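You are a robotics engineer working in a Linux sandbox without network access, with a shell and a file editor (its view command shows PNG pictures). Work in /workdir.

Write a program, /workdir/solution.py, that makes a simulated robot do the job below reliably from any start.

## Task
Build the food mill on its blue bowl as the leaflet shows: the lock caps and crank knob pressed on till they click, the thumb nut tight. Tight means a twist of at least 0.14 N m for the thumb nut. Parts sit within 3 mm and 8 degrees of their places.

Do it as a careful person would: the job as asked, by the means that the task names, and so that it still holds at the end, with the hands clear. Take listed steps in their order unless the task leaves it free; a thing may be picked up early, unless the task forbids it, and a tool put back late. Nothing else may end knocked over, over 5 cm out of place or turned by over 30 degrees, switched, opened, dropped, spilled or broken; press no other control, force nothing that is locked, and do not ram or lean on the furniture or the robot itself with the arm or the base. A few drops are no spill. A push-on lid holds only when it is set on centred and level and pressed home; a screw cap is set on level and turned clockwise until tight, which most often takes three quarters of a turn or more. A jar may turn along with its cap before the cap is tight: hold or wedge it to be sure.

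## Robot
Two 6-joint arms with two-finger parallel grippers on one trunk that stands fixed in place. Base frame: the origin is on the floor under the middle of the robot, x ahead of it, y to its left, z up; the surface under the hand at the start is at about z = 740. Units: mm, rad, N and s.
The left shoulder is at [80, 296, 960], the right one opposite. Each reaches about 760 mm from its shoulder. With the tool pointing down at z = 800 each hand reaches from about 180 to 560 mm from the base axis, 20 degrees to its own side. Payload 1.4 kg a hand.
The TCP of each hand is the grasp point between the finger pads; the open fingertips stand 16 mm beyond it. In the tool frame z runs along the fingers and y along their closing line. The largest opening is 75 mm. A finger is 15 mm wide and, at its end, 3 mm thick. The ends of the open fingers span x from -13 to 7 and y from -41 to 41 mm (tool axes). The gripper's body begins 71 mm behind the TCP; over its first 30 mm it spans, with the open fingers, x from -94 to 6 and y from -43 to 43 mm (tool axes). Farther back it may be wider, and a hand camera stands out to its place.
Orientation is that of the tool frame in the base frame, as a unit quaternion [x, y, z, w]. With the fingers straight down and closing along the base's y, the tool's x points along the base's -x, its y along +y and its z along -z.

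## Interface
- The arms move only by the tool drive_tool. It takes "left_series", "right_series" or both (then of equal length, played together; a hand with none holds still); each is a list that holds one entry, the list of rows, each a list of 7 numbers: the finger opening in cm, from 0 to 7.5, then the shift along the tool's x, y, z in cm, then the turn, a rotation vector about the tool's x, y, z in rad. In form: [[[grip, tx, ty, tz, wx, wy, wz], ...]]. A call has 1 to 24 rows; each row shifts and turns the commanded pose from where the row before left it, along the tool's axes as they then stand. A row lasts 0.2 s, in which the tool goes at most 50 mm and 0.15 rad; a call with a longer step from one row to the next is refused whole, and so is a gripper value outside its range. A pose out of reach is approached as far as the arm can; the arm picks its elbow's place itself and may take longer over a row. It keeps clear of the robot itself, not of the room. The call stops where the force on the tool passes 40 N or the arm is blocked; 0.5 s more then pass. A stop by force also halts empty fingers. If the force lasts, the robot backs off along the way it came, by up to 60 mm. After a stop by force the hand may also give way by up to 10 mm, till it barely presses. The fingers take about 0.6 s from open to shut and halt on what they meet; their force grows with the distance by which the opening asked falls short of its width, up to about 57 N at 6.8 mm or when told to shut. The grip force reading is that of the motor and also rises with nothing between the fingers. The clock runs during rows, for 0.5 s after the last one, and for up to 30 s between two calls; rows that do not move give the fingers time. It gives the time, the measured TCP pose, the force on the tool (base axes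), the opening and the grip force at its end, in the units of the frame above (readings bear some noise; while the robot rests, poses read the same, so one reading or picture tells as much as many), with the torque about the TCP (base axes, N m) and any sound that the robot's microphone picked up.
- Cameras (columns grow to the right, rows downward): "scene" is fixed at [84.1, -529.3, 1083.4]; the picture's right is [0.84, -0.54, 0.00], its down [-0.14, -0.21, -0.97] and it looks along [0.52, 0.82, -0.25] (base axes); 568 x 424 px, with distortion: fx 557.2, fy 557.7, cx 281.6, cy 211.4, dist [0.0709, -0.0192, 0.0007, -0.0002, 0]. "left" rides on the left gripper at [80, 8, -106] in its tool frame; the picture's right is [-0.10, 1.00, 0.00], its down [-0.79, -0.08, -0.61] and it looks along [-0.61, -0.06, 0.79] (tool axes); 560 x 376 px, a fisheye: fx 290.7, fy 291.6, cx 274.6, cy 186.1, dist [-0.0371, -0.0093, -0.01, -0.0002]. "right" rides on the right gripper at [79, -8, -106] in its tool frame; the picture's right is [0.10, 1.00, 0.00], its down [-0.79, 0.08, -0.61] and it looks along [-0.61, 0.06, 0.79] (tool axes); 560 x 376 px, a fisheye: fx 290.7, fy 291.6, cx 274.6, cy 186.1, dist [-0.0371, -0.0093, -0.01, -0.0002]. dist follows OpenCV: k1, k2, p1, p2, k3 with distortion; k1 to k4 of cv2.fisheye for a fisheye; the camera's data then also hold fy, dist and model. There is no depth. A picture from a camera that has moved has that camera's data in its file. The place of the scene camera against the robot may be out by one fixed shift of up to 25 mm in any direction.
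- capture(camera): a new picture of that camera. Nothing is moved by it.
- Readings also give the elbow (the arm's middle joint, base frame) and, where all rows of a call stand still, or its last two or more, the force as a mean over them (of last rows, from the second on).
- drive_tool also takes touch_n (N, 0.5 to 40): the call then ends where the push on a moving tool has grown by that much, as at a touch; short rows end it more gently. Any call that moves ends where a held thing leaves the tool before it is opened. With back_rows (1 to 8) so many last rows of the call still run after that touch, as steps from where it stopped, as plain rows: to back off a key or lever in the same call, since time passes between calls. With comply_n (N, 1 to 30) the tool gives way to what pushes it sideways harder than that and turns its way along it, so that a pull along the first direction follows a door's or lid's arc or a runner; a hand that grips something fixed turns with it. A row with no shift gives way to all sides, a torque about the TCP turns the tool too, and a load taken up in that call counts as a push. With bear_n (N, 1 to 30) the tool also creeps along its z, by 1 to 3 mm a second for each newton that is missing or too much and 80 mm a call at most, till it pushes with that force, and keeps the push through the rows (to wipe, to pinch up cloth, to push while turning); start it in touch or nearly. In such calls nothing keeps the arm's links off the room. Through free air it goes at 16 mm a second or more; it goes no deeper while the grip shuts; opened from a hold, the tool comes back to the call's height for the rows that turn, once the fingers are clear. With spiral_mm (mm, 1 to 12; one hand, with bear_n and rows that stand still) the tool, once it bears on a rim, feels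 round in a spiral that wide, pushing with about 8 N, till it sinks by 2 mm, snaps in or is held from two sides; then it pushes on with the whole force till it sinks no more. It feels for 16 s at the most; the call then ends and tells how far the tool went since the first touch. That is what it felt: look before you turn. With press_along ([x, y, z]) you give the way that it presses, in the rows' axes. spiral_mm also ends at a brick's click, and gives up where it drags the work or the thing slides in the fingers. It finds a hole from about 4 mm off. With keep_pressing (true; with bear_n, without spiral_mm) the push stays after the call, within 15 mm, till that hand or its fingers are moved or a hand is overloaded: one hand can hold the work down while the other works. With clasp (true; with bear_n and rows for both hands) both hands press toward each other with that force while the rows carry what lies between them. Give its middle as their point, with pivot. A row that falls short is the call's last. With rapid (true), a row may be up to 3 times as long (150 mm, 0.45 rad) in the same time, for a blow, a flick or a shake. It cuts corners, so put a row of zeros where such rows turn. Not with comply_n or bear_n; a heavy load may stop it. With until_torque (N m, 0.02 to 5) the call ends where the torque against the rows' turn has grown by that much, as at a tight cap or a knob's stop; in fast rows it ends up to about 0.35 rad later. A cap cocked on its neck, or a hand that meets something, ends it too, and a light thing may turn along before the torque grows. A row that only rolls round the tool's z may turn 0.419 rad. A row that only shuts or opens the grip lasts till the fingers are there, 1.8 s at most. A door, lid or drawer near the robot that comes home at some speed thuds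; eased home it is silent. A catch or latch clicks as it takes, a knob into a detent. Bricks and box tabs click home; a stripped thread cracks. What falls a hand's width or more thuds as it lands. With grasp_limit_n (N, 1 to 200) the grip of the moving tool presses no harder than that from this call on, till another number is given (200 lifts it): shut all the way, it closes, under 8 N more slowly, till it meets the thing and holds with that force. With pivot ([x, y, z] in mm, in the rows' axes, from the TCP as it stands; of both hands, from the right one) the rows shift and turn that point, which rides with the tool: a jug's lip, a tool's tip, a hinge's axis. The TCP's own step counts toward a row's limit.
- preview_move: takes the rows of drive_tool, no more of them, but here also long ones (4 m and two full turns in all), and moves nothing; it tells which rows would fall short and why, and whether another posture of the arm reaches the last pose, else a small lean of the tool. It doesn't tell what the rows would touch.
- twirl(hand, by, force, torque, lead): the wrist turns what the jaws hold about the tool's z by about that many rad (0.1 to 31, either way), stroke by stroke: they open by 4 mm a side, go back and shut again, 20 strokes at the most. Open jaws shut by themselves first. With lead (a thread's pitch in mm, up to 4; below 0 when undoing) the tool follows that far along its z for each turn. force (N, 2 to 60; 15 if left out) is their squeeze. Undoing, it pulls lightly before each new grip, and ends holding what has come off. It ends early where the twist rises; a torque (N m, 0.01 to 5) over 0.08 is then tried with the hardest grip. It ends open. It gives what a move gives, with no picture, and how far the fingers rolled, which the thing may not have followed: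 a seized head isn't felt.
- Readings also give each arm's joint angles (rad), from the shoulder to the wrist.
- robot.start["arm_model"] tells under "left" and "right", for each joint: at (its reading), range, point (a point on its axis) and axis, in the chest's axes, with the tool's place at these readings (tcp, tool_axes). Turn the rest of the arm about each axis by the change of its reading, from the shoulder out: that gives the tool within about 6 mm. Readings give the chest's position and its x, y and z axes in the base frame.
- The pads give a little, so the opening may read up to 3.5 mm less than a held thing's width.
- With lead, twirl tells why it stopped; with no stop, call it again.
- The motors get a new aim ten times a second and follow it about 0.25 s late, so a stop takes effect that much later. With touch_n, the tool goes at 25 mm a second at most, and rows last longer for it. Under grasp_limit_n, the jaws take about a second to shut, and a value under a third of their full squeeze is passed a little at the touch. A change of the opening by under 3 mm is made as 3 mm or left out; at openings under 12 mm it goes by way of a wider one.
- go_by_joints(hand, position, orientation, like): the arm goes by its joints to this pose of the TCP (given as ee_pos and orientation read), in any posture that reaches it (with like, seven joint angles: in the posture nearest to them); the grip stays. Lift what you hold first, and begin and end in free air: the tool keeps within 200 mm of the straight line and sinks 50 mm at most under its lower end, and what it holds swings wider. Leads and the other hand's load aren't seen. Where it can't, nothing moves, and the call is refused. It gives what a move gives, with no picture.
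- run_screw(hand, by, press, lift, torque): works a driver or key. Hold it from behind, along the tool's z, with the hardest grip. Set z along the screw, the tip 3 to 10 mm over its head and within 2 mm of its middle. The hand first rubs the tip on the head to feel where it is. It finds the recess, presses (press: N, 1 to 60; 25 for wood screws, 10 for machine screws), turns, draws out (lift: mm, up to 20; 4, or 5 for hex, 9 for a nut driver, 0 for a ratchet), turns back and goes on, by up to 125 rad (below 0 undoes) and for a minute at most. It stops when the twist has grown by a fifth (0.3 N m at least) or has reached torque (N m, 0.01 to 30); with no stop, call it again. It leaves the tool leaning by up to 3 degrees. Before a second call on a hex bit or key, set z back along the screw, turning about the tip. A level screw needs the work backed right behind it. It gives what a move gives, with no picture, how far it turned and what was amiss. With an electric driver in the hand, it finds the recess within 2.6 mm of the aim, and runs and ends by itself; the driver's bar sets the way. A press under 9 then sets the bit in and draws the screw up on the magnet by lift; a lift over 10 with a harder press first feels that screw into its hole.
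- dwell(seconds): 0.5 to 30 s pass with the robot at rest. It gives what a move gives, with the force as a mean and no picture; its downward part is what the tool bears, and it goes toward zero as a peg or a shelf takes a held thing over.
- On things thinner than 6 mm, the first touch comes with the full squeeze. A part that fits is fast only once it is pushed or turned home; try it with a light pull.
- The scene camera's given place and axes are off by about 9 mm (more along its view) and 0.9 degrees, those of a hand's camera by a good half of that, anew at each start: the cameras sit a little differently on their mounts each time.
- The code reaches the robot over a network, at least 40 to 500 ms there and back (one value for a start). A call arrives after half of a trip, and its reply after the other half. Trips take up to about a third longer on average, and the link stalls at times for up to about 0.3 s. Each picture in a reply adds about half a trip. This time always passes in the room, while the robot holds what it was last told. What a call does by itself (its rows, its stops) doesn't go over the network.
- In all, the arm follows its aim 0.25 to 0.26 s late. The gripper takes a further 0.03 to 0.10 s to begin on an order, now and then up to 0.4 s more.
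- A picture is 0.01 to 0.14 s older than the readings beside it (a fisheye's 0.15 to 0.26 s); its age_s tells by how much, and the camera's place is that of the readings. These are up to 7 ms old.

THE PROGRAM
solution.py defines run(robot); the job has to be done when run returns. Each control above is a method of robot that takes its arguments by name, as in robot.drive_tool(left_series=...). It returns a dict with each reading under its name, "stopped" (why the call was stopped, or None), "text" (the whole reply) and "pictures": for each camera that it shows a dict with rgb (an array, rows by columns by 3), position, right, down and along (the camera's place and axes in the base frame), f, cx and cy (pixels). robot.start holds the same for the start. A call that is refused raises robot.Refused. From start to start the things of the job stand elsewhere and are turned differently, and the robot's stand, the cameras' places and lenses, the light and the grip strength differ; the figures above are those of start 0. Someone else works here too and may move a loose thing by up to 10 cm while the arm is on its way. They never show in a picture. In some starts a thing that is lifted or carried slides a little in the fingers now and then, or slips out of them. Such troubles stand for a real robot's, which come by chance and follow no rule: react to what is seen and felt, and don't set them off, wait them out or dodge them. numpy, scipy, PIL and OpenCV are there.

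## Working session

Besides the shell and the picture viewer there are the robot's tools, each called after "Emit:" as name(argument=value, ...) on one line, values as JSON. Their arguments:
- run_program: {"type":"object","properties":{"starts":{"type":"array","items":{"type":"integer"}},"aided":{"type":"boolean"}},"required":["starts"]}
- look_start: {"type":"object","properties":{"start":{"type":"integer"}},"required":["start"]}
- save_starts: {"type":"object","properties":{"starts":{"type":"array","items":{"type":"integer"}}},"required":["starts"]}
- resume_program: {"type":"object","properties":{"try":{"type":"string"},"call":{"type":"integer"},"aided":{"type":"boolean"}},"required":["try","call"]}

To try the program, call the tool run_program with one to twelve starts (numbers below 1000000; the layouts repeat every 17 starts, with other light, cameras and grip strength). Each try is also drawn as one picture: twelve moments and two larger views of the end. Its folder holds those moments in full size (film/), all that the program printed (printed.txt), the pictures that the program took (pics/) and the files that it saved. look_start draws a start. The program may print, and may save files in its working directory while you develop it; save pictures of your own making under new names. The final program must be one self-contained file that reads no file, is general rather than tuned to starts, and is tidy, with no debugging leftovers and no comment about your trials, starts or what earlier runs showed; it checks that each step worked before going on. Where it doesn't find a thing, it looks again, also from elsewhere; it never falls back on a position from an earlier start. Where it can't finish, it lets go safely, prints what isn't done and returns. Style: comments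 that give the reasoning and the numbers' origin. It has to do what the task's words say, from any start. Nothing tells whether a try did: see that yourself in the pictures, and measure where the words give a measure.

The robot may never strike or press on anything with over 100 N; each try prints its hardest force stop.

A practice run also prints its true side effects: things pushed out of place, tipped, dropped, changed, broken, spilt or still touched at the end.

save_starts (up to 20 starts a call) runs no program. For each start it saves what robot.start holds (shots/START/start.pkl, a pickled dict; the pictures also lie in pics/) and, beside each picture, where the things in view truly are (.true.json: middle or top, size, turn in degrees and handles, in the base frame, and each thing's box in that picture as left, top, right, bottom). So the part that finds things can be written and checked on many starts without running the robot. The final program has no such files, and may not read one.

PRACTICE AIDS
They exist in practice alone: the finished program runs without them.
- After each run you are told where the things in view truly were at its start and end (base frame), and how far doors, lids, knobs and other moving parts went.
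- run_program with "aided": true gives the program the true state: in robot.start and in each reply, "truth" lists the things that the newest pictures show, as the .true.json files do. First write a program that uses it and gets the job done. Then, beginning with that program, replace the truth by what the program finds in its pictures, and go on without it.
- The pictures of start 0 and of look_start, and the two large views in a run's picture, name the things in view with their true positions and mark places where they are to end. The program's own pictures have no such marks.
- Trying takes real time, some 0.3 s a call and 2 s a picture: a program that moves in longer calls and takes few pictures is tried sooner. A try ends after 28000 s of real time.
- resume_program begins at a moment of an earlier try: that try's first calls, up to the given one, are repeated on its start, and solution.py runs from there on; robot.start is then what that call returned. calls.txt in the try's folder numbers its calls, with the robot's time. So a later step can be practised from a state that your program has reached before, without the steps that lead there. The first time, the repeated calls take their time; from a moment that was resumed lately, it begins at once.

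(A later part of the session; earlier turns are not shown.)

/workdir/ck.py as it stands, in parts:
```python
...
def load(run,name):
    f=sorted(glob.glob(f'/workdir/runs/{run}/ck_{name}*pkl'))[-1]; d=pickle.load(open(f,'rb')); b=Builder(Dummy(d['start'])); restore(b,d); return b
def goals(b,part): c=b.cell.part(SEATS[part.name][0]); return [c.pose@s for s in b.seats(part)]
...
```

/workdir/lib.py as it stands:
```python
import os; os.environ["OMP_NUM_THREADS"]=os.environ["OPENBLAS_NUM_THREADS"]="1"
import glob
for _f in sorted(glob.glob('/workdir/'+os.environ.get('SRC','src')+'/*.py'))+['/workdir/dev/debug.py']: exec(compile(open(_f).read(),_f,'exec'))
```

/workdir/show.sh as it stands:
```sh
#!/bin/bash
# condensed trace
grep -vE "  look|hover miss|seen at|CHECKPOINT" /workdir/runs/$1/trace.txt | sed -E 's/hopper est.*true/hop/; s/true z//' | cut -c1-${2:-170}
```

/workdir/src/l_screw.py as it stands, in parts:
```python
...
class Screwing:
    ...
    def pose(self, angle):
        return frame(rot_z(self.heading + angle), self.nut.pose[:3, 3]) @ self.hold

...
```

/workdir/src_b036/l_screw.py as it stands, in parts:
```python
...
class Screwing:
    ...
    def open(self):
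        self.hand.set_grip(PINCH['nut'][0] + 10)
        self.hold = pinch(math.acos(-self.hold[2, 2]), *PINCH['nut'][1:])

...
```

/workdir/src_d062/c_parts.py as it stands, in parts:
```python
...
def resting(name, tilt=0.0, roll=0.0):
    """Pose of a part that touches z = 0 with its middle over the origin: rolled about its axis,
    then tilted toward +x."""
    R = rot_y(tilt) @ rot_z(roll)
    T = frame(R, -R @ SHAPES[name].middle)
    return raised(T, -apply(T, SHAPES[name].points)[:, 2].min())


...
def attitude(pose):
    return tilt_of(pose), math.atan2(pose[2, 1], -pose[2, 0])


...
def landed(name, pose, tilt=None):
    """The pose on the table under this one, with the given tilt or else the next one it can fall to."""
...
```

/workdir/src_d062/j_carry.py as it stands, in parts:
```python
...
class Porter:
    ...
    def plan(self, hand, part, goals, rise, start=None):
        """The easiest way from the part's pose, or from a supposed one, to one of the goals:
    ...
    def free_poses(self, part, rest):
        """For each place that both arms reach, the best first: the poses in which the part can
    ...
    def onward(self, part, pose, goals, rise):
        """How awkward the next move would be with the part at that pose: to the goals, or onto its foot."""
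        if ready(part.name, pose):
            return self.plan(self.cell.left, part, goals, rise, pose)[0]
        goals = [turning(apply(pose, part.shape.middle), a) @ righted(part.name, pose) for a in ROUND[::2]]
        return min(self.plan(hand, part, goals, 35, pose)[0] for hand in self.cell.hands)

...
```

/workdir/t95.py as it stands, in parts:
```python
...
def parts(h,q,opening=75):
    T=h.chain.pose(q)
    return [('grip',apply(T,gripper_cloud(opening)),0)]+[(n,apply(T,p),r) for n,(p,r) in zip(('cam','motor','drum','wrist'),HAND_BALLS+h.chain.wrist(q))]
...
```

```bash
cd /workdir; cat src/g_hand.py src/l_screw.py; cat t117.py t118.py; cat ck.py
```

```text
# ----------------------------------------------------------------------------------------------
# Moving. Poses given to a hand are true poses; it works out the readings that belong to them.
# ----------------------------------------------------------------------------------------------

class Setback(Exception):
    """A step didn't go as planned; the text says what was seen or felt."""


class Reading:
    def __init__(self, read, q, opening):
        self.read, self.q, self.opening = read, q, opening


def camera_pose(picture):
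    u, _, vt = np.linalg.svd(np.array([picture['right'], picture['down'], picture['along']]).T)
    return frame(u @ vt, picture['position'])


def aimed(heading, pitch):
    """The tool pointing down, then leaned forward by pitch and turned to the heading. The
    fingers close across the heading, and the camera is behind them."""
    return rot_z(heading) @ rot_y(-pitch) @ np.diag([-1.0, 1.0, -1.0])


class Hand(Tool):
    ROW_MM, ROW_RAD = 36.0, 0.12    # safely under a row's limits of 50 mm and 0.15 rad
    # At rest in free air, friction keeps each joint within about this much of its aim.
    LAG = np.array([0.3, 0.7, 0.8, 1.0, 0.9, 1.0]) * DEG

    # N m per rad of each joint, measured by pushing on the table.
    STIFFNESS = np.array([220, 450, 300, 25, 20, 15])
    MOUNT = spreads((3.2, 3.2, 6.0), 0.4)       # the camera is off by "a good half" of 9 mm and 0.9 degrees
    SAG = 0.3                       # mm per N that the readings sink while the tool itself bears
    GIRTH = 44.0                    # the links stand out this far from their axes
    STRETCHED = 0.65                # with the elbow straighter than this, the arm shakes
    # The robot drops a command that leads the tool by about 120 mm or 26 degrees.
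    LEAD = np.array([100.0, 21 * DEG])

    def __init__(self, cell, side):
        start = cell.robot.start
        super().__init__(cell.belief, Chain(start['arm_model'][side], np.array(start['chest position'])))
        self.cell, self.side = cell, side
        self.load, self.hold, self.held_width = None, None, 0.0
        self.halted, self.bound_for = None, []
        self.take_in(start)
        self.aim, self.grip = self.state.q, self.state.opening
        self.given_mount = inv(self.state.read) @ camera_pose(start['pictures'][side])
        self.camera = Thing(cell.belief, 'camera', None, self.MOUNT, self, self.given_mount)

    def take_in(self, reply):
        key = self.side + '_'
        if key + 'ee_pos' in reply:
            self.set_reading(frame(quaternion_matrix(reply[key + 'orientation']), reply[key + 'ee_pos']),
                             np.array(reply[key + 'joint angles'])[JOINTS], reply[key + 'opening'])
            self.force = np.array(reply.get(key + 'mean force', reply[key + 'wrist_force']))
            self.torque = np.array(reply[key + 'torque'])

    def set_reading(self, read, near, opening):
        q = self.chain.solve(read, near)
        self.state = Reading(read, near if q is None else q, opening)
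        self.carry_slack(self.state.q)

    def heading_to(self, point):
        return math.atan2(point[1] - self.chain.foot[1], point[0] - self.chain.foot[0])

    def reach(self, T, near=None, margin=1.0):
        """Joint readings for the pose, if they keep the joints off their limits, the elbow bent
        and the arm off the wall. Plans ask for the whole margin, so that corrections have some left."""
        q = self.joints_for(T, near)
        if self.chain.room(q) < 3 * DEG * margin or q[2] < self.STRETCHED + 0.2 * margin:
            return None
        return q if self.chain.forward(q)[1][2:, 1].max() < self.cell.wall - self.GIRTH - 8 * margin else None

    def divide(self, q0, q1):
        """Postures from q0 (left out) to q1 that lie at most a row apart."""
        n = 1
        while True:
            path = [q0 + (q1 - q0) * (i / n) for i in range(n + 1)]
            poses = [self.chain.pose(q) for q in path]
            steps = np.array([twist_of(inv(a) @ b) for a, b in zip(poses, poses[1:])])
            longest = max(norm(steps[:, :3]).max() / self.ROW_MM, norm(steps[:, 3:]).max() / self.ROW_RAD)
            if longest <= 1:
                return path[1:]
            n = max(n + 1, math.ceil(n * longest))

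    def series(self, path):
        grip = float(np.clip(self.grip, 0, 75)) / 10
        poses = [self.chain.pose(q) for q in [self.aim, *path]]
        return {self.side + '_series': [[[grip] + (twist_of(inv(a) @ b) * (0.1, 0.1, 0.1, 1, 1, 1)).round(6).tolist()
                                         for a, b in zip(poses, poses[1:])]]}

    def allowed(self, path):
        """Whether the robot finds the path clear of its own stand and other arm."""
        some = path[::-math.ceil(len(path) / 24)][::-1]
        return 'every row' in self.cell.call('preview_move', **self.series(some))['text']

    def clear_of_robot(self, poses, mm):
        """Whether the robot allows the poses, and the last one even so many mm nearer to the arm's foot."""
        inward = mm * unit((self.chain.foot - poses[-1][:3, 3]) * (1, 1, 0))
        path = [self.joints_for(T) for T in (*poses, shift(*inward) @ poses[-1])]
        return self.allowed([q for q in path if q is not None])

    def drive(self, path, wait=0, **options):
        """Moves the aim through the postures, then stands for 'wait' rows, in which the
        joints creep closer to it. A stop leaves the aim where the arm is."""
        path = list(path)
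        path = [q for a, b in zip([self.aim] + path, path) for q in self.divide(a, b)]
        path += [path[-1] if path else self.aim] * wait
        for chunk in np.array_split(np.array(path), math.ceil(len(path) / 24)):
            reply = self.cell.call('drive_tool', **self.series(chunk), **options)
            self.aim = chunk[-1]
            self.halted = reply['stopped'] or ', '.join(s for s in ('out of reach', 'leant on') if s in reply['text'])
            if self.halted:
                self.aim = self.state.q
                break

    def follow(self, path, wait=2):
        """A move through free air, which nothing should stop."""
        self.drive(path, wait)
        if self.halted:
            raise Setback(f'the {self.side} arm was stopped: {self.halted}')
        if wait > 1 and not self.bears():
            self.aim = self.state.q + np.clip(self.aim - self.state.q, -self.LAG, self.LAG)

    def bears(self):
        """Whether the tool rests on something. At rest in free air, the upward force reads under 2 N."""
        return self.force[2] > 4.5

    def straight(self, T, step=FREE):
        """Postures along the straight line to T, the last one at T."""
        q = self.state.q
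        T0 = self.pose_for(q)
        turn, way = turn_of(T0[:3, :3].T @ T[:3, :3]), T[:3, 3] - T0[:3, 3]
        n = max(1, math.ceil(max(norm(way) / step, norm(turn) / (0.8 * self.ROW_RAD))))
        path = []
        for i in range(1, n + 1):
            q = self.reach(frame(T0[:3, :3] @ rot(turn * i / n), T0[:3, 3] + way * i / n), q, 0.1)
            if q is None:
                raise Setback(f'a pose is out of the {self.side} arm\'s reach')
            path.append(q)
        return path

    def arc(self, pose_at, a0, a1, step=6 * DEG):
        """Postures for the poses that a function gives from one angle (left out) to another."""
        q, path = self.state.q, []
        for a in np.linspace(a0, a1, 1 + max(1, math.ceil(abs(a1 - a0) / step)))[1:]:
            q = self.reach(pose_at(a), q, 0.1)
            if q is None:
                raise Setback(f'a turn is out of the {self.side} arm\'s reach')
            path.append(q)
        return path

    def keeping_lag(self, path):
        """The aims for a short path: joints that go on keep their lead, so nothing jumps."""
        return [q + self.aim - self.state.q for q in path]

    def line(self, T, step=20.0, wait=2):
        self.follow(self.keeping_lag(self.straight(T, step)), wait)

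    def lift(self, mm):
        """Raises the tool off the work. Where the arm's reach ends, it leans outward or rises less."""
        hinge = cross(unit((self.pose[:3, 3] - self.chain.foot) * (1, 1, 0)), UP)
        for share, lean in ((1, 0), (0.75, 0), (1, 10), (0.75, 20), (0.4, 0), (0.4, 20)):
            try:
                path = self.straight(frame(rot(hinge * lean * DEG) @ self.pose[:3, :3], self.pose[:3, 3] + share * mm * UP), 12)
            except Setback:
                continue
            return self.follow(self.keeping_lag(path))

    def miss(self, T, point=(0, 0, 0)):
        """How far a point of the tool's frame is from where the pose T would have it."""
        return apply(T, point) - apply(self.pose, point)

    def settle(self, T, point=(0, 0, 0), within=0.7, tries=6):
        """Corrects for friction until the point is there. A joint that breaks loose overshoots,
        so only part of the error is asked for each time."""
        for _ in range(tries):
            if self.bears():
                # Corrections would only build up and fling the tool when it slips, so it comes off first.
                T = raised(T, max(0, self.SAG * self.force[2] - self.miss(T, point)[2]))
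                self.follow(self.straight(T))
                continue
            miss = self.miss(T, point)
            askew = norm(turn_of(T[:3, :3] @ self.pose[:3, :3].T))
            if norm(miss[:2]) < within and abs(miss[2]) < 1.5 * within and askew < 1.0 * DEG:
                return True
            # The wrist's joints stick the most, so they are left alone while they are near enough.
            step = self.straight(T if askew > 1.0 * DEG else shift(*miss) @ self.pose)[-1] - self.state.q
            if abs(step[0]) > 0.03 * DEG:
                step[0] += np.sign(step[0]) * max(0, self.PLAY[0] + np.sign(step[0]) * self.errors[24])
            self.follow([self.aim + 0.7 * step])
        return False

    def pushing(self, q, force, point=(0, 0, 10)):
        """The aim with which the soft joints, held at q, exert a force at a point of the tool."""
        T, points, axes = self.chain.forward(q)
        lead = (np.cross((apply(T, point) - points) / 1000, force) * axes).sum(1) / self.STIFFNESS
        sizes = norm(twist_of(inv(T) @ self.chain.pose(q + lead)).reshape(2, 3))
        return q + lead / max(1.0, *sizes / self.LEAD)

    def set_grip(self, opening, **options):
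        """Works the fingers, and lets them come to rest."""
        self.grip = opening
        self.drive([], 1, **options)
        self.drive([], 1)

    def emptied(self):
        return self.state.opening < 0.5 * self.held_width

    def photograph(self):
        """A picture is older than its readings, so it counts only if the arm has stood still."""
        for _ in range(3):
            before = self.state.read
            picture = self.cell.call('capture', camera=self.side)['pictures'][self.side]
            # The camera's place is given with more digits than the tool's.
            self.set_reading(camera_pose(picture) @ inv(self.given_mount), self.state.q, self.state.opening)
            if norm(self.state.read[:3, 3] - before[:3, 3]) < 0.4:
                break
        return View(picture, self, {hand: hand.state for hand in self.cell.hands})


# ----------------------------------------------------------------------------------------------
# The thumb nut.
# ----------------------------------------------------------------------------------------------

NUT_HOME, THREAD = 89.0, 1.0        # the nut's foot over the rotor's when screwed down; the pitch
# N m beyond the friction of a free stroke. The task asks for 0.14; the readings scatter by 0.03.
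TIGHT = 0.19
# The rotor turns along unless it is pushed onto the sieve: each N holds about 6.5 N mm there,
# and the robot stops at 40 N.
FIRM = 34


class Screwing:
    """Screws the thumb nut down and tightens it. The mill stands too far off for the tool to
    point straight down, so the leaning tool swings about the shaft, stroke by stroke."""

    def __init__(self, builder, nut):
        self.builder, self.cell, self.belief, self.hand, self.nut = builder, builder.cell, builder.belief, builder.hand, nut
        self.rotor = self.cell.part('rotor')
        if self.hand.load is None:
            builder.porter.grasp(self.hand, nut, builder.porter.approach(nut, [nut.pose], 45)[0])
        self.belief.attach(nut, self.rotor)
        self.hand.load = None
        self.belief.assume(self.rotor, nut, frame(rot_z(yaw_of(nut.local)), nut.local[2, 3] * UP),
                           spreads((0.3, 0.3, FREE), (0.2, 0.2, FREE)))
        self.cell.park(self.cell.right)
        self.heading = self.hand.heading_to(nut.middle)
        self.angle = wrap(yaw_of(self.hand.pose) + math.pi - self.heading)
        self.hold = inv(frame(rot_z(self.heading + self.angle), nut.pose[:3, 3])) @ self.hand.pose

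    def pose(self, angle):
        return frame(rot_z(self.heading + angle), self.nut.pose[:3, 3]) @ self.hold

    def widest(self, side):
        """How far the tool can swing to that side."""
        hand = self.hand
        for limit in np.arange(70, -31, -10) * side * DEG:
            try:
                path = hand.arc(self.pose, self.angle, limit + side * 4 * DEG)
            except Setback:
                continue
            if hand.reach(self.pose(limit + side * 4 * DEG), path[-1], 0.7) is not None and hand.allowed(path):
                return limit
        raise Setback('there is no room to turn the nut')

    def stand_up(self):
        """Leans the open hand as little as a wide swing allows: the soft wrist then gives least
        under a push."""
        self.swing(0.0)
        for pitch in range(14, 47, 4):
            self.hold = pinch(pitch * DEG, *PINCH['nut'][1:])
            poses = self.pose(-55 * DEG), self.pose(55 * DEG), raised(self.pose(0.0), 45)
            if all(self.hand.reach(T, margin=0.7) is not None for T in poses):
                break
        self.hand.line(self.pose(0.0))

    def stroke(self, to, push, step=FREE, enough=FREE):
        """Turns the held nut while pushing down, until the last three twists are enough.
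        Gives the twists read after each step."""
        hand, asked, twists = self.hand, 1.5 * push, []
        start = hand.pose
        q = hand.straight(self.pose(self.angle))[-1]
        for _ in range(4):
            hand.drive([hand.pushing(q, -asked * UP)], 2)
            if push < 10 or hand.force[2] > push - 2 or hand.halted:
                break
            asked += 1.2 * (push - hand.force[2])
        for a in np.linspace(self.angle, to, 2 + int(abs(to - self.angle) / step))[1:]:
            if not hand.halted:
                hand.drive([hand.pushing(q, -asked * UP) for q in hand.arc(self.pose, self.angle, a, min(step / 2, 6 * DEG))])
            if hand.halted or push > 10 and hand.force[2] < push / 3:
                hand.aim = hand.state.q
                raise Setback(f'turning the nut was stopped: {hand.halted or "the push was lost"}')
            self.angle = a
            twists.append(hand.torque[2] + cross((hand.pose[:3, 3] - self.nut.pose[:3, 3]) / 1000, hand.force)[2])
            if len(twists) > 2 and np.mean(twists[-3:]) > enough:
                break
            # Part of what was read at rest was the joints' friction, which the swing releases.
            asked += 0.6 * max(0, push - 3 - hand.force[2]) * (push > 10)
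        hand.drive(hand.straight(self.pose(self.angle)), 2)
        sunk = THREAD * wrap(yaw_of(start) - yaw_of(hand.pose)) / (2 * math.pi)
        self.nut.local = raised(self.nut.local, -min(sunk, self.proud()))
        hand.set_grip(PINCH['nut'][0] + 10)
        return twists

    def proud(self):
        return self.nut.local[2, 3] - NUT_HOME

    def swing(self, angle):
        self.hand.follow(self.hand.arc(self.pose, self.angle, angle))
        self.angle = angle

    def regrip(self, angle, look=True):
        hand = self.hand
        self.swing(angle)
        if look:
            self.measure()
        hand.settle(self.pose(angle), PADS[:3, 3], 1.0, 3)
        hand.set_grip(0, grasp_limit_n=HARDEST)
        if abs(hand.state.opening - PINCH['nut'][0] + 1) > 3:
            raise Setback(f'the fingers closed to {hand.state.opening} mm on the nut')

    def measure(self):
        self.builder.disturb(1.2)
        self.belief.loosen(self.nut, spreads((0.3, 0.3, 0.5), 0))
        return self.cell.look(self.hand, [self.nut]).fits[self.nut].good

    def run_down(self, low, high):
        """Light strokes, till the nut is within a turn of home. Gives the twist read meanwhile."""
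        twists = []
        for count in range(45):
            self.regrip(high, count % 2 == 0)
            twists += self.stroke(low, 6, 25 * DEG if count < 4 else FREE)
            if count > 0 and self.proud() < 0.8:
                return float(np.median(twists))
        raise Setback('the nut does not go down the thread')

    def tighten(self, low, high, friction):
        """Turns on under a firm push until the twist has risen to TIGHT."""
        for _ in range(10):
            self.regrip(high)
            if np.mean(self.stroke(low, FIRM, 6 * DEG, friction + TIGHT)[-3:]) > friction + TIGHT:
                return
        raise Setback('the nut does not get tight')

    def leave(self):
        self.swing(0.0)
        self.measure()
        self.hand.lift(45)

    def run(self):
        # A first stroke starts the thread before the nut is let go.
        self.stroke(self.widest(-1), 6)
        self.stand_up()
        swing = self.widest(-1), self.widest(1)
        self.tighten(*swing, self.run_down(*swing))
        self.leave()
        if self.proud() > 2:
            raise Setback(f'the nut is tight {self.proud():.1f} mm short of the crank')

    def turn_on(self, by):
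        """Turns the tight nut, and the shaft with it, clockwise."""
        self.hand.set_grip(PINCH['nut'][0] + 10)
        self.stand_up()
        low, high = self.widest(-1), self.widest(1)
        strokes = math.ceil(by / (high - low))
        for _ in range(strokes):
            self.regrip(by / strokes / 2 + (low + high) / 2)
            self.stroke(self.angle - by / strokes, 6)
        self.leave()


def run(robot):
    Builder(robot).build()
from ck import *
b=load('062_start180','8_517'); c=b.cell; cap=c.parts[8]; P=b.porter
print(cap.middle,c.part('bowl').middle, [g[:3,3] for g in goals(b,cap)], c.right.pose[:3,3])
for h in c.hands:
  others=c.obstacles(cap,h)
  for hold in holds_for('cap',cap.pose):
    t=P.options(h,hold,'cap',[cap.pose],others+[(cap.shape,inv(cap.pose))],20,45); g=P.options(h,hold,'cap',goals(b,cap),others,8,35)
    print(h.side,'%.0f'%(math.acos(-hold.tool[2,2])/DEG),[round(x[0],1) for x in t][:4],[round(x[0],1) for x in g][:4])
from ck import *
import collections
L=pickle.load(open('runs/062_start180/log.pkl','rb'))
print(collections.Counter(re.sub(r'[-\d.]+','#',t)[:230] for t in L['previews'][-300:]).most_common(6))
b=load('062_start180','8_517'); c=b.cell; cap=c.parts[8]; P=b.porter
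print(c.left.chain.foot,c.right.chain.foot,c.front)
for h in c.hands:
  others=c.obstacles(cap,h)
  for hold in holds_for('cap',cap.pose):
    row=[]
    for turn in ROUND:
        o=hold.turned(turn); T=o.at(cap.pose); s=P.strain(h,o,cap.pose,others+[(cap.shape,inv(cap.pose))],20,45)
        if s<FREE:
            X=apply(T,np.vstack([b[0] for b in HAND_BALLS])); W=h.chain.forward(h.reach(T))[1][3:]
            row.append('hd%.0f s%.0f x%.0f/%.0f'%(math.atan2(T[1,2],T[0,2])/DEG,s,X[:,0].min(),W[:,0].min()))
    if row: print(h.side,'%.0f'%(math.acos(-hold.tool[2,2])/DEG),row)
from lib import *
exec(compile(open('/workdir/dev/debug2.py').read(),'debug2','exec'),globals())
class Dummy:
    class Refused(Exception): pass
    def __init__(s,start): s.start=start
    def preview_move(s,**k): return dict(text='every row')
def load(run,name):
    f=sorted(glob.glob(f'/workdir/runs/{run}/ck_{name}*pkl'))[-1]; d=pickle.load(open(f,'rb')); b=Builder(Dummy(d['start'])); restore(b,d); return b
def goals(b,part): c=b.cell.part(SEATS[part.name][0]); return [c.pose@s for s in b.seats(part)]
_logs={}
def views_of(b,run,a,z):
    """the last picture of each stand between two log entries"""
    if run not in _logs: _logs.clear(); _logs[run]=pickle.load(open(f'/workdir/runs/{run}/log.pkl','rb'))['log']
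    L=_logs[run]; c=b.cell; V=[]; keep=b.belief.snapshot()
    for i in range(max(0,a-30),z):
        n,k,r=L[i]
        if n!='capture':
            for h in c.hands: h.take_in(r)
        elif i>=a and (i+1==z or L[i+1][0]!='capture'):
            c.robot.capture=lambda **kw:r; v=getattr(c,k['camera']).photograph(); v.truth=r.get('truth'); V.append(v)
    b.belief.restore(keep)
    return V
def crop(v,point,mm=25,size=140,fit=None,gamma=.6):
    x=apply(inv(v.hand.camera.pose_at(v.states)),point); u,w=v.pixel(x); s=int(mm/norm(x)*v.focal[0])
    im=cv2.getRectSubPix(v.rgb[:,:,::-1].copy(),(2*s,2*s),(float(u),float(w)))
    im=cv2.resize(np.uint8(255*(im/255)**gamma),(size,size),interpolation=cv2.INTER_CUBIC)
    if fit is not None and len(fit.X):
        for p in v.pixel(apply(fit.pose,fit.X)): cv2.circle(im,tuple(np.int32((((p-(u,w))+s)*size/2/s-.5)*8)),5,(0,255,0),-1,cv2.LINE_AA,3)
    return im
```

```bash
cd /workdir; cat src/h_cell.py
```

```text
# ----------------------------------------------------------------------------------------------
# The work cell: both hands, the parts, and what must be kept clear of.
# ----------------------------------------------------------------------------------------------

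PARTS = ['bowl', 'hopper', 'disc', 'rotor', 'spring', 'collar', 'bridge', 'cap', 'cap', 'crank', 'nut', 'knob']
NEAREST_WALL = 365.0                # until it is seen: the left shoulder itself needs this much room
STAND = (160.0, 850.0)              # the front and top of the robot's own stand, by preview_move
BERTH = 32.0                        # room wanted under way: at full speed the soft arm strays by 25 mm


class Cell:
    def __init__(self, robot):
        self.robot, self.belief = robot, Belief()
        self.left, self.right = self.hands = Hand(self, 'left'), Hand(self, 'right')
        self.parts = [Thing(self.belief, name, SHAPES[name]) for name in PARTS]
        self.clutter = []           # (shape, pose) of other things on the table
        self.front, self.wall = 200.0, NEAREST_WALL       # the table's near and left edges
        self.clicked = False        # whether the part being put on has been heard to click
        self.dropped = False        # or to land after a fall

    def call(self, control, **arguments):
        try:
            reply = getattr(self.robot, control)(**arguments)
        except self.robot.Refused as refusal:
            raise Setback(f'the robot refused a call: {refusal}') from refusal
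        for hand in self.hands:
            hand.take_in(reply)
        for sound in re.findall('snap|click|pop|thud', str(reply.get('heard'))):
            if sound == 'thud':
                self.dropped = True
            else:
                self.clicked = sound != 'pop'       # that is the catch letting go again
        return reply

    def other(self, hand):
        return self.right if hand is self.left else self.left

    def part(self, name):
        return next(p for p in self.parts if p.name == name)

    def on_table(self, X, margin):
        wall = self.wall if self.wall > NEAREST_WALL else FREE
        return (X[..., 0] > self.front + margin) & (X[..., 1] < wall - margin)

    # ---- measuring

    def screens(self, view, but=()):
        """All shapes that may hide something, in the camera's frame."""
        into = inv(view.hand.camera.pose_at(view.states))
        found = [(p.shape, into @ p.pose_at(view.states)) for p in self.parts if p.known and p not in but]
        for hand, state in view.states.items():
            T = into @ hand.pose_at(view.states)
            found += gripper_shapes(T, state.opening) + [(BODY, T)] * (hand is not view.hand)
        return found

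    def take_fit(self, view, node, fit):
        self.belief.update(view.hand.camera, node, *fit.evidence(), view.states)

    def overlay(self, view, part):
        """The part's edges where the view should show them."""
        pose = inv(view.hand.camera.pose_at(view.states)) @ part.pose_at(view.states)
        return Fit(view, part.shape, pose, self.screens(view, [part]))

    def fit(self, view, node, shape, screens, doubt=0.0):
        pose, G = self.belief.between(view.hand.camera, node, view.states)
        fit = Fit(view, shape, pose, screens)
        return fit.refine(G @ self.belief.P @ G.T + fit.floor() + doubt ** 2 * np.diag([1, 1, 1, 0, 0, 0]))

    def measure_fingers(self, view):
        fit = self.fit(view, view.hand, FingerOutline(view.states[view.hand].opening), [])
        if fit.match > 0.6:
            self.take_fit(view, view.hand, fit)
        return fit

    def measure(self, view, things, least=0.45, doubt=0.0):
        """Fits the things in turn and takes in the good fits; gives all the fits. With 'doubt',
        one that fits badly is sought that many mm farther off."""
        for hand, state in view.states.items():
            hand.carry_slack(state.q)
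        fits = {}
        for thing in things:
            screens = self.screens(view, [thing])
            fit = self.fit(view, thing, thing.shape, screens)
            if doubt and fit.match < 0.6 and fit.seen > 0.3 and thing is not view.hand.load:
                wider = self.fit(view, thing, thing.shape, screens, doubt)
                if wider.match > max(0.6, fit.match + 0.12):
                    fit = wider
                    self.admit_surprise(view.hand, thing, doubt)
            fit.good = fit.match > least and fit.seen > 0.12 and len(fit.X) > 15
            if fit.good:
                self.take_fit(view, thing, fit)
            fits[thing] = fit
        return fits

    def admit_surprise(self, hand, thing, mm):
        """The thing is farther off than the estimate allows: it has moved, or the arm is misjudged."""
        self.belief.P[hand.slots[18:21], hand.slots[18:21]] += (mm / 2) ** 2
        while isinstance(thing.parent, Thing):
            thing = thing.parent
        if thing.parent is None:
            self.belief.loosen(thing, spreads((mm, mm, 0), 0), shift(*thing.middle))

    def calibrate(self, views):
        """Fits the parts on the table in all the views once more, and starts the estimate over."""
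        def prior():
            deviation, P = np.zeros(len(self.belief.P)), np.zeros_like(self.belief.P)
            for hand in self.hands:
                slots = np.concatenate([hand.slots, hand.camera.slots])
                deviation[slots] = np.concatenate([hand.errors, twist_of(inv(hand.given_mount) @ hand.camera.local)])
                P[np.ix_(slots, slots)] = block_diag(hand.prior, np.diag(hand.MOUNT ** 2))
            for part in self.parts:
                A = adjoint(inv(part.pose) @ shift(*part.middle)) * spreads((30, 30, 0.15), (0.1, 0.1, 8))
                P[np.ix_(part.slots, part.slots)] = A @ A.T
            return deviation, P

        pictures = []
        for view in views:
            fits = {p: self.fit(view, p, p.shape, self.screens(view, [p]), 2.0) for p in self.parts if p.known}
            fits = {p: fit for p, fit in fits.items() if fit.match > 0.65 and fit.seen > 0.5 and fit.scale < 1.8}
            fingers = self.fit(view, view.hand, FingerOutline(view.states[view.hand].opening), [])
            if fingers.match > 0.6:
                fits[view.hand] = fingers
            pictures.append((view.hand, view.states, [(node, *fit.evidence()) for node, fit in fits.items()]))
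        for hand in self.hands:
            hand.nudge(-hand.errors * (np.arange(26) >= 18))
        self.belief.start_over(prior, pictures)

    def look(self, hand, things=()):
        """Takes a picture and measures the things. The large parts nearby that stand still go
        first: they tell where the camera is."""
        view = hand.photograph()
        eye = hand.camera.pose
        marks = [p for p in self.parts if p.known and p not in things and p.shape.radius > 30
                 and (p.parent is None or isinstance(p.parent, Thing) and p.name in ('hopper', 'bridge'))
                 and norm(p.middle - eye[:3, 3]) < 400 and angle_between(p.middle - eye[:3, 3], eye[:3, 2]) < 55 * DEG]
        view.fits = self.measure(view, marks, 0.55, 4.0)
        view.fits.update(self.measure(view, things, 0.45, 4.0))
        return view

    # ---- keeping clear

    def obstacles(self, but, hand=None):
        """Shapes in the way, with the inverse of their poses; for a hand, the other one too,
        where it is and where it is bound for."""
        found = [(p.shape, p.pose) for p in self.parts if p.known and p is not but]
        return [(shape, inv(pose)) for shape, pose in found + self.clutter] + (self.other_hand(hand) if hand else [])

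    def other_hand(self, hand):
        other = self.other(hand)
        return [(shape, inv(pose)) for T in [other.pose] + other.bound_for
                for shape, pose in gripper_shapes(T, other.state.opening) + [(BODY, T)]]

    def clearance(self, T, wrist, opening, obstacles, load=None, enough=25.0, passing=True):
        """Least distance from the room of a gripper at T, with its wrist's balls and the points
        'load' in its frame. Unless it is only passing, it may come close to the table and the stand."""
        cloud = gripper_cloud(opening) if load is None else np.vstack([gripper_cloud(opening), load])
        least = enough
        for points, radius in [(cloud, 0.0)] + HAND_BALLS + wrist:
            X = apply(T, points)
            least = min(least, self.wall - X[:, 1].max() - radius)
            if passing or radius:
                least = min(least, X[:, 2].min() - TABLE - radius)
            if passing:
                least = min(least, norm(np.maximum(X[:, ::2] - STAND, 0)).min() - radius)
            centre = X.mean(0)
            size = norm(X - centre).max() + radius
            for shape, into in obstacles:
                if norm(apply(into, centre) - shape.middle) < size + shape.radius + least:
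                    least = min(least, shape.clearance(apply(into, X), least + radius) - radius)
        return least

    def load_points(self, hand):
        return None if hand.load is None else apply(hand.load.local, hand.load.shape.cloud)

    def way(self, hand, T, grip=None):
        """Rows to T: directly by the joints if that is clear, else over the lowest clear height.
        They are shorter, so slower, where there is little room. Gives the least share of the
        wanted room that they leave, and the rows."""
        goal = hand.reach(T, margin=0.5)
        if goal is None:
            raise Setback(f'a pose is out of the {hand.side} arm\'s reach')
        obstacles, load = self.obstacles(hand.load, hand), self.load_points(hand)
        opening = max(hand.state.opening, grip or 0)

        def room(q):
            P = hand.pose_for(q)
            return P[:3, 3], self.clearance(P, hand.chain.wrist(q), opening, obstacles, load, 60.0)

        ends, best = [room(hand.state.q), room(goal)], (-FREE, None)
        for height in (0, *range(790, 1001, 30)):
            stations = self.stations(hand, hand.state.q, goal, height)
            share, gap, path = 1.0, ends[0][1], []
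            for a, b in zip(stations, stations[1:]):
                rows, t = len(hand.divide(a, b)), 0.0
                while t < 1 and share > best[0]:
                    t = min(1.0, t + max(gap / 60, 0.3) / rows)
                    path.append(a + (b - a) * t)
                    at, gap = room(path[-1])
                    # Near the ends, the ends' own room must do.
                    wanted = min([BERTH] + [end - 2 + 0.2 * norm(at - place) for place, end in ends])
                    share = min(share, 1 + (gap - wanted) / (max(wanted, 0) + 6))
            if share > best[0] and hand.allowed(path):
                best = share, path
                if share >= 1:
                    break
        return best

    def travel(self, hand, T, grip=None, wait=2):
        self.take(hand, *self.way(hand, T, grip), grip, wait)

    def take(self, hand, share, path, grip, wait=2):
        if share < 0.3:
            raise Setback(f'no clear way for the {hand.side} arm')
        if grip is not None and hand.load is None:
            hand.grip = grip
        hand.follow(path, wait)

    def stations(self, hand, q0, q1, height):
        """Postures for a way that keeps over that height: up, across and down. A long move by
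        the joints sags in between, so it is propped up on the way."""
        ends = [self.above(hand, q, height) for q in (q0, q1)]
        n = 1 + int(norm(ends[1] - ends[0]) / 0.6)
        between = [self.above(hand, ends[0] + (ends[1] - ends[0]) * i / n, height) for i in range(1, n)]
        found = [q0]
        for q in [ends[0], *between, ends[1], q1]:
            found += [q] * (q is not found[-1])
        return found

    def above(self, hand, q, height):
        """The posture lifted to that height and off the wall; drawn in and leaned forward as far
        as reach asks."""
        T = hand.pose_for(q)
        if T[2, 3] < height - 5:
            T = raised(T, height - T[2, 3])
            T[1, 3] -= BERTH - self.clearance(T, hand.chain.wrist(q), 75, [], self.load_points(hand), BERTH, False)
            inward = unit((hand.chain.foot - T[:3, 3]) * (1, 1, 0))
            for back, lean in ((0, 0), (25, 0), (0, 10), (50, 10), (0, 25), (80, 25), (120, 40)):
                lifted = hand.reach(frame(rot(cross(UP, inward) * lean * DEG) @ T[:3, :3], T[:3, 3] + inward * back), q)
                if lifted is not None:
                    return lifted
        return q

    def park(self, hand):
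        """High up and out of the other arm's way; the left one is kept from the wall."""
        point = (330, 290, 930) if hand is self.left else (310, -410, 930)
        T = frame(aimed(hand.heading_to(point), 10 * DEG), point)
        if norm(hand.miss(T)) > 30:
            self.travel(hand, T, wait=0)

    def hand_for(self, point, divide=-20):
        """The hand on the point's side of a y, with the other one out of its way."""
        hand = self.left if point[1] > divide else self.right
        self.park(self.other(hand))
        return hand

    def viewpoints(self, hand, point, distance, pitch, heading, grip):
        """Poses that bring the point into the free part of the picture, 22 degrees off the
        tool's z; first those with the tool nearest to the pitch and heading, and nothing tall in the way."""
        obstacles, load = self.obstacles(hand.load, hand), self.load_points(hand)
        poses, costs = [], []
        for lean, aside, farther in itertools.product((0, 8, -8, 16, 24, 32, 40, 50), range(90, -91, -15), (0, 40, 80, 130)):
            R = aimed(heading + aside * DEG, pitch + lean * DEG)
            poses.append(frame(R, point - (distance + farther) * R @ rot_y(-22 * DEG) @ UP - R @ hand.camera.local[:3, 3]))
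            costs.append(abs(lean) + 0.8 * abs(aside) + 0.4 * farther + 100 * (abs(aside) > 45 or farther > 80))
        eyes = np.array([apply(T, hand.camera.local[:3, 3]) for T in poses])
        for part in self.parts:
            if part.known and part.shape.height > 35 and TABLE < point[2] < TABLE + 20:
                costs = costs + 60 * part.shape.hides(apply(inv(part.pose), eyes), apply(inv(part.pose), point))
        for T in (poses[i] for i in np.argsort(costs, kind='stable')):
            q = hand.reach(T)
            if q is not None and self.clearance(T, hand.chain.wrist(q), grip, obstacles, load) > 24:
                # The arm overshoots, so it must be clear of itself a little farther in too.
                if hand.clear_of_robot([T], 20):
                    yield T

    def go_see(self, hand, point, distance, pitch, aside=0.0, grip=75):
        best = -FREE, None
        for T in itertools.islice(self.viewpoints(hand, point, distance, pitch, hand.heading_to(point) + aside, grip), 6):
            best = max(best, self.way(hand, T, grip), key=lambda way: way[0])
            if best[0] > 0.6:
                break
        self.take(hand, *best, grip)
```

```bash
cd /workdir; cp -r src src_e000; timeout 300 python t117.py; timeout 300 python t118.py; ./show.sh 062_start180 200 | tail -40
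```

```text
[305.63  26.21 748.29] [391.29  45.3  771.1 ] [array([328.72,  83.46, 865.6 ])] [ 310.46 -405.95 1009.1 ]
left 22 [] [np.float64(3.6), np.float64(3.7), np.float64(4.0), np.float64(4.0)]
left 28 [] [np.float64(3.7), np.float64(3.7), np.float64(4.1), np.float64(4.1)]
left 14 [] [np.float64(3.6), np.float64(3.6), np.float64(3.9), np.float64(4.0)]
left 34 [] [np.float64(3.7), np.float64(3.7), np.float64(4.1), np.float64(4.2)]
left 40 [] [np.float64(3.7), np.float64(3.7), np.float64(4.2), np.float64(4.2)]
left 45 [np.float64(5.0), np.float64(5.2), np.float64(6.4)] [np.float64(3.7), np.float64(3.7), np.float64(4.2), np.float64(4.3)]
left 50 [np.float64(5.6), np.float64(6.1), np.float64(6.4), np.float64(6.6)] [np.float64(3.7), np.float64(3.8), np.float64(4.3), np.float64(4.3)]
left 0 [] [np.float64(3.6), np.float64(3.6), np.float64(3.8), np.float64(3.8)]
right 22 [] [np.float64(13.3), np.float64(13.6), np.float64(13.8), np.float64(13.9)]
right 28 [] [np.float64(13.1), np.float64(13.4), np.float64(13.7), np.float64(13.7)]
right 14 [] [np.float64(13.6), np.float64(13.8), np.float64(14.0), np.float64(14.1)]
right 34 [] [np.float64(13.0), np.float64(13.2), np.float64(13.6), np.float64(13.6)]
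right 40 [] [np.float64(12.8), np.float64(13.1), np.float64(13.4), np.float64(13.4)]
right 45 [np.float64(3.4), np.float64(4.4), np.float64(6.6)] [np.float64(12.7), np.float64(12.9), np.float64(13.3), np.float64(13.4)]
right 50 [np.float64(4.8), np.float64(5.3), np.float64(5.8), np.float64(6.3)] [np.float64(12.6), np.float64(12.8), np.float64(13.3), np.float64(13.3)]
right 0 [] [np.float64(49.7)]
[("left hand would fall short: row #, #, # (row #: the arm would meet the robot's body; short by # mm and # rad; no clear posture reaches the last pose from here; it does with the tool turned by [#, #, #] rad about the base axes)", 145), ('every row is in reach', 109), ("left hand would fall short: row #, #, # (row #: the arm would meet the robot's body; short by # mm and # rad; another posture of the arm reaches the last pose)", 45), ('right hand would fall short: row #, # (row #: the arm would meet the other arm; short by # mm and # rad; another posture of the arm reaches the last pose)', 1)]
[ 60.  300.  919.1] [  60.  -300.   919.1] 230.0
left 45 ['hd-1 s6 x149/191', 'hd14 s5 x153/201', 'hd29 s5 x168/218']
left 50 ['hd-1 s6 x147/177', 'hd14 s7 x151/189', 'hd29 s7 x167/208', 'hd-31 s6 x170/179', 'hd-16 s6 x153/174']
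right 45 ['hd-1 s7 x149/200', 'hd14 s4 x153/197', 'hd29 s3 x168/200']
right 50 ['hd-1 s6 x147/187', 'hd14 s6 x151/183', 'hd29 s5 x167/188', 'hd44 s5 x191/199', 'hd59 s7 x223/217', 'hd-31 s8 x170/218', 'hd-16 s7 x153/199']
[395]  pick left pitch 28 bridge est [ 353.9 -192.7  745.4] y152 t0.1 z740.3 true [ 356 -190  745] y-28 t0 z740
[407]  picked left open 20.8 slid [-0.8  0.5 -0.2  1.5  0.2 -0.6]
[443]  lower bridge -> 1.0 at [-0.6 -0.1 -1. ] F [-1.43  1.38  4.96]
[448]  left bridge est [390.1  45.  860.5] y148 t0.2 z855.5 true [393  47 860] y-32 t0 z855 | hop [393  47 830] y148 t0 z784
[448] == cap
[452]  pick left pitch 22 cap est [298.6 200.  748.4] y0 t0.0 z740.2 true [302 202 748] y140 t0 z740
[464]  picked left open 15.9 slid [ 0.4 -0.5 -0.6 -0.1  0.6 -0.1]
[466]  tight way right 0.66
[497]  lower cap -> 0.9 at [-0.1  0.1 -0.9] F [-0.07  0.08  6.75]
[498]   !! ['heard: snap']
[499]  pressed True [[0.41, 0.3, 1.47], [-0.07, 0.08, 6.75], [0.2, -0.7, 7.31], [1.08, -1.86, 3.8]]
[505]  left cap est [452.7   5.7 873.3] y-2 t0.1 z865.1 true [455   9 873] y138 t0 z865 | hop [393  47 830] y148 t0 z784
[505] == cap
[509] SETBACK there is no way to hold the cap
[509] WITHDRAW left None False
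[513] WITHDRAW right None False
[517] == cap
[523]  mill hop [393  47 830] y148 t0 z784
[523] SEARCH cap
[534]  find False cap est [305.7  26.1 748.3] y-1 t0.0 z740.1 true [308  29 748] y40 t0 z740
[558]  find True cap est [306.6  26.1 748.2] y0 t0.0 z740.0 true [308  29 748] y40 t0 z740
[569] SETBACK there is no way to hold the cap
[569] WITHDRAW left None False
[573] WITHDRAW right None False
[577] == cap
[582]  mill hop [393  47 830] y148 t0 z784
[582] SEARCH cap
[594]  find False cap est [305.4  26.2 748.1] y0 t0.0 z739.9 true [308  29 748] y40 t0 z740
[615]  find True cap est [306.   26.4 748.2] y-0 t0.0 z740.0 true [308  29 748] y40 t0 z740
[627] SETBACK there is no way to hold the cap
[627] WITHDRAW left None False
[631] WITHDRAW right None False
[635] == cap
[642]  mill hop [393  47 830] y148 t0 z784
[642] SEARCH cap
[652]  find False cap est [305.1  26.5 748.2] y-0 t0.0 z740.0 true [308  29 748] y40 t0 z740
[674]  find True cap est [305.1  26.8 748.2] y2 t0.0 z740.0 true [308  29 748] y40 t0 z740
[686] SETBACK there is no way to hold the cap
[686] WITHDRAW left None False
[690] WITHDRAW right None False
```

```bash
cd /workdir; cat > t119.py <<'E'
from ck import *
import collections
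L=pickle.load(open('runs/062_start180/log.pkl','rb'))
print(len(L['previews']), collections.Counter(re.sub(r'[-\d.]+','#',t)[:110] for t in L['previews']).most_common(8))
b=load('062_start180','8_517'); c=b.cell; cap=c.parts[8]; P=b.porter
G=goals(b,cap)
print(c.left.pose[:3,3],c.right.pose[:3,3],attitude(cap.pose))
for poses in itertools.islice(P.free_poses(cap,resting('cap',*attitude(cap.pose))),12):
    print(poses[0][:3,3],[round(P.onward(cap,landed('cap',p),G,35),1) for p in poses],[round(P.plan(h,cap,poses,35)[0],1) for h in c.hands])
E
timeout 500 python t119.py; grep -n "previews" dev/*.py
```

```text
918 [('every row is in reach', 469), ("left hand would fall short: row #, #, # (row #: the arm would meet the robot's body; short by # mm and # rad; ", 429), ("left hand would fall short: row #, # (row #: the arm would meet the robot's body; short by # mm and # rad; no ", 12), ("left hand would fall short: row # (row #: the arm would meet the robot's body; short by # mm and # rad; no cle", 6), ('right hand would fall short: row #, #, # (row #: the arm would meet the other arm; short by # mm and # rad; an', 1), ('right hand would fall short: row #, # (row #: the arm would meet the other arm; short by # mm and # rad; anoth', 1)]
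[ 334.71  289.31 1009.24] [ 310.46 -405.95 1009.1 ] (0.00037198682731439466, -3.0802783176102664)
[420. 160. 740.] [np.float64(4.8)] [np.float64(8.0), np.float64(39.2)]
[460. 140. 740.] [np.float64(5.0)] [np.float64(9.4), inf]
[400. 160. 740.] [np.float64(5.2)] [np.float64(8.6), np.float64(45.5)]
[440. 160. 740.] [np.float64(4.8)] [np.float64(8.2), np.float64(36.4)]
[480. 120. 740.] [np.float64(5.4)] [np.float64(9.4), inf]
[380. 160. 740.] [np.float64(5.7)] [np.float64(8.0), np.float64(56.8)]
[420. 180. 740.] [np.float64(4.8)] [np.float64(8.2), np.float64(39.5)]
[460. 160. 740.] [np.float64(4.8)] [np.float64(9.5), np.float64(33.2)]
[480. 140. 740.] [np.float64(4.7)] [np.float64(9.0), inf]
[500. 100. 740.] [np.float64(5.3)] [np.float64(8.8), inf]
[440. 180. 740.] [np.float64(4.8)] [np.float64(8.1), np.float64(45.5)]
[500. 120. 740.] [np.float64(4.7)] [np.float64(8.9), inf]
dev/debug.py:10:    def __init__(s,robot): s.robot=robot; s.start=robot.start; s.log=[]; s.previews=[]; s.Refused=robot.Refused; s.truth={}; s.count=0; s.note(robot.start)
dev/debug.py:18:                s.previews.append(r['text'])
dev/debug.py:25:    def save(s): pickle.dump(dict(start=s.start,log=s.log,previews=s.previews),open('log.pkl','wb'))
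```

```bash
cd /workdir; cat rp.py; cat dev/debug.py | head -40; cat > t120.py <<'E'
from ck import *
L=pickle.load(open('runs/062_start180/log.pkl','rb'))
P=L['previews']
s=''.join('.' if 'every' in t else 'L' if t.startswith('left') else 'R' for t in P)
print(s)
for t in P:
    if t.startswith('right'): print(t)
for i in range(504,512): 
    n,k,r=L['log'][i]; print(i,n,[x for x in k],r.get('left_ee_pos'),r.get('right_ee_pos'))
E
timeout 300 python t120.py
```

```text
from ck import *
class End(Exception): pass
def rerun(run,name,stop):
    """Builder at a checkpoint whose robot answers from the log"""
    b=load(run,name); at=int(name.split('_')[1])
    if run not in _logs: _logs.clear(); _logs[run]=pickle.load(open(f'/workdir/runs/{run}/log.pkl','rb'))['log']
    L=_logs[run]; R=b.cell.robot; R.at=at
    def answer(kind):
        def f(**k):
            if R.at>=stop: raise End
            n,_,r=L[R.at]; R.at+=1
            if n!=kind: print('diverged',R.at,n,kind); raise End
            R.last=r; return r
        return f
    R.capture=answer('capture'); R.drive_tool=answer('drive_tool')
    return b
from ck import _logs
import pickle, time
np.set_printoptions(precision=2, suppress=True, linewidth=200)
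TRUE={'mill bowl':'bowl','mill hopper':'hopper','sieve disc':'disc','mill rotor':'rotor','rotor spring':'spring','spring collar':'collar','mill bridge':'bridge','lock cap':'cap','mill crank':'crank','thumb nut':'nut','crank knob':'knob'}
def true_pose(t):
    T=frame(rot_z(t['yaw']*DEG),[t['centre'][0],t['centre'][1],TABLE]); n=TRUE[t['name']]
    if n=='crank': T=T@shift(-22)
    if n=='knob': T=T@frame(rot_z(math.pi))@frame(rot_y(math.pi/2),[-15.75,0,11])
    return T
class Recorder:
    def __init__(s,robot): s.robot=robot; s.start=robot.start; s.log=[]; s.previews=[]; s.Refused=robot.Refused; s.truth={}; s.count=0; s.note(robot.start)
    def note(s,r):
        s.newest=r.get('truth',getattr(s,'newest',[]))
        for t in r.get('truth',[]): s.truth[(t['name'],tuple(t['centre']))]=t
    def __getattr__(s,name):
        def f(**kw):
            r=getattr(s.robot,name)(**kw); s.count+=1
            if name=='preview_move':
                s.previews.append(r['text'])
                return r
            slim={k:v for k,v in r.items() if k!='pictures'}
            if name=='capture':
                with open('pictures.tmp','ab') as h: pickle.dump(r['pictures'],h)
            s.log.append((name,kw,slim)); s.note(r); return r
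        return f
    def save(s): pickle.dump(dict(start=s.start,log=s.log,previews=s.previews),open('log.pkl','wb'))
def overlay(view,fits,k=2):
    im=cv2.resize(np.uint8(255*(view.rgb[:,:,::-1]/255)**0.75),None,fx=k,fy=k,interpolation=cv2.INTER_CUBIC)
    for th,f in fits.items():
        if len(f.X)==0: continue
        uv=view.pixel(apply(f.pose,f.X)); col=(0,255,0) if getattr(f,'good',True) else (0,0,255)
        for p in uv: cv2.circle(im,tuple(np.int32(((p+.5)*k-.5)*8)),6,col,-1,cv2.LINE_AA,3)
        cv2.putText(im,'%.2f'%f.match,tuple(np.int32(uv.min(0)*k)),0,.4,(255,0,0))
    return im
def sheet(ims,n,fn='v/a.png'):
    ims=list(ims)
    while len(ims)%n: ims.append(ims[0]*0)
    cv2.imwrite(fn,np.vstack([np.hstack(ims[i:i+n]) for i in range(0,len(ims),n)]))
def init_truth(cell,truths,noise=0):
    free=list(cell.parts)
    for t in truths:
...................................................................................................................LLLLLLLL.....LLLLL..LLLLL.......................................................LLL.LLLLL..LLL.LLLLL.LLL.LLLLL.LLL.LLLLL.LLL.LLLLL.LLL.LLLLL.LLL.LLLLL.LLL.LLLLL..RLLL.LLLLL.LLL.LLLLL.LLL.LLLLL.LLL.LLLLL.LLL.LLLLL...........................................................LLL.LLLLL....LLL.LLLLL.LLL.LLLLL.LLL.LLLLL.LLL.LLLLL.LLL.LLLLL.LLL.LLLLL.LLL.LLLLL.LLL.LLLLL.LLL.LLLLL.LLL.LLLLL.LLL.LLLLL.LLL.LLLLL...........................................................LLL.LLLLL....LLL.LLLLL.LLL.LLLLL.LLL.LLLLL.LLL.LLLLL.LLL.LLLLL.LLL.LLLLL.LLL.LLLLL.LLL.LLLLL.LLL.LLLLL.LLL.LLLLL.LLL.LLLLL.LLL.LLLLL...........................................................LLLL.LLLLL....LLLL.LLLLL.LLLL.LLLLL.LLLL.LLLLL.LLLL.LLLLL.LLLL.LLLLL.LLLL.LLLLL.LLLL.LLLLL..RLLLL.LLLLL.LLLL.LLLLL.LLLL.LLLLL.LLLL.LLLLL.LLLL.LLLLL...
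right hand would fall short: row 1, 2, 3 (row 1: the arm would meet the other arm; short by 15.0 mm and 0.017 rad; another posture of the arm reaches the last pose)
right hand would fall short: row 1, 2 (row 1: the arm would meet the other arm; short by 10.0 mm and 0.017 rad; another posture of the arm reaches the last pose)
504 capture ['camera'] None None
505 drive_tool ['right_series'] [453.1, 10.2, 930.5] [317.4, -407.0, 921.4]
506 drive_tool ['left_series'] [240.5, 78.2, 877.4] [313.8, -404.9, 921.7]
507 capture ['camera'] None None
508 drive_tool ['left_series'] [337.5, 290.8, 931.1] [314.1, -404.9, 922.0]
509 drive_tool ['left_series'] [339.2, 290.7, 934.1] [313.2, -404.6, 922.6]
510 drive_tool ['left_series'] [339.1, 290.7, 934.1] [313.2, -404.6, 922.6]
511 drive_tool ['left_series'] [339.1, 290.7, 934.1] [313.2, -404.6, 922.6]
```

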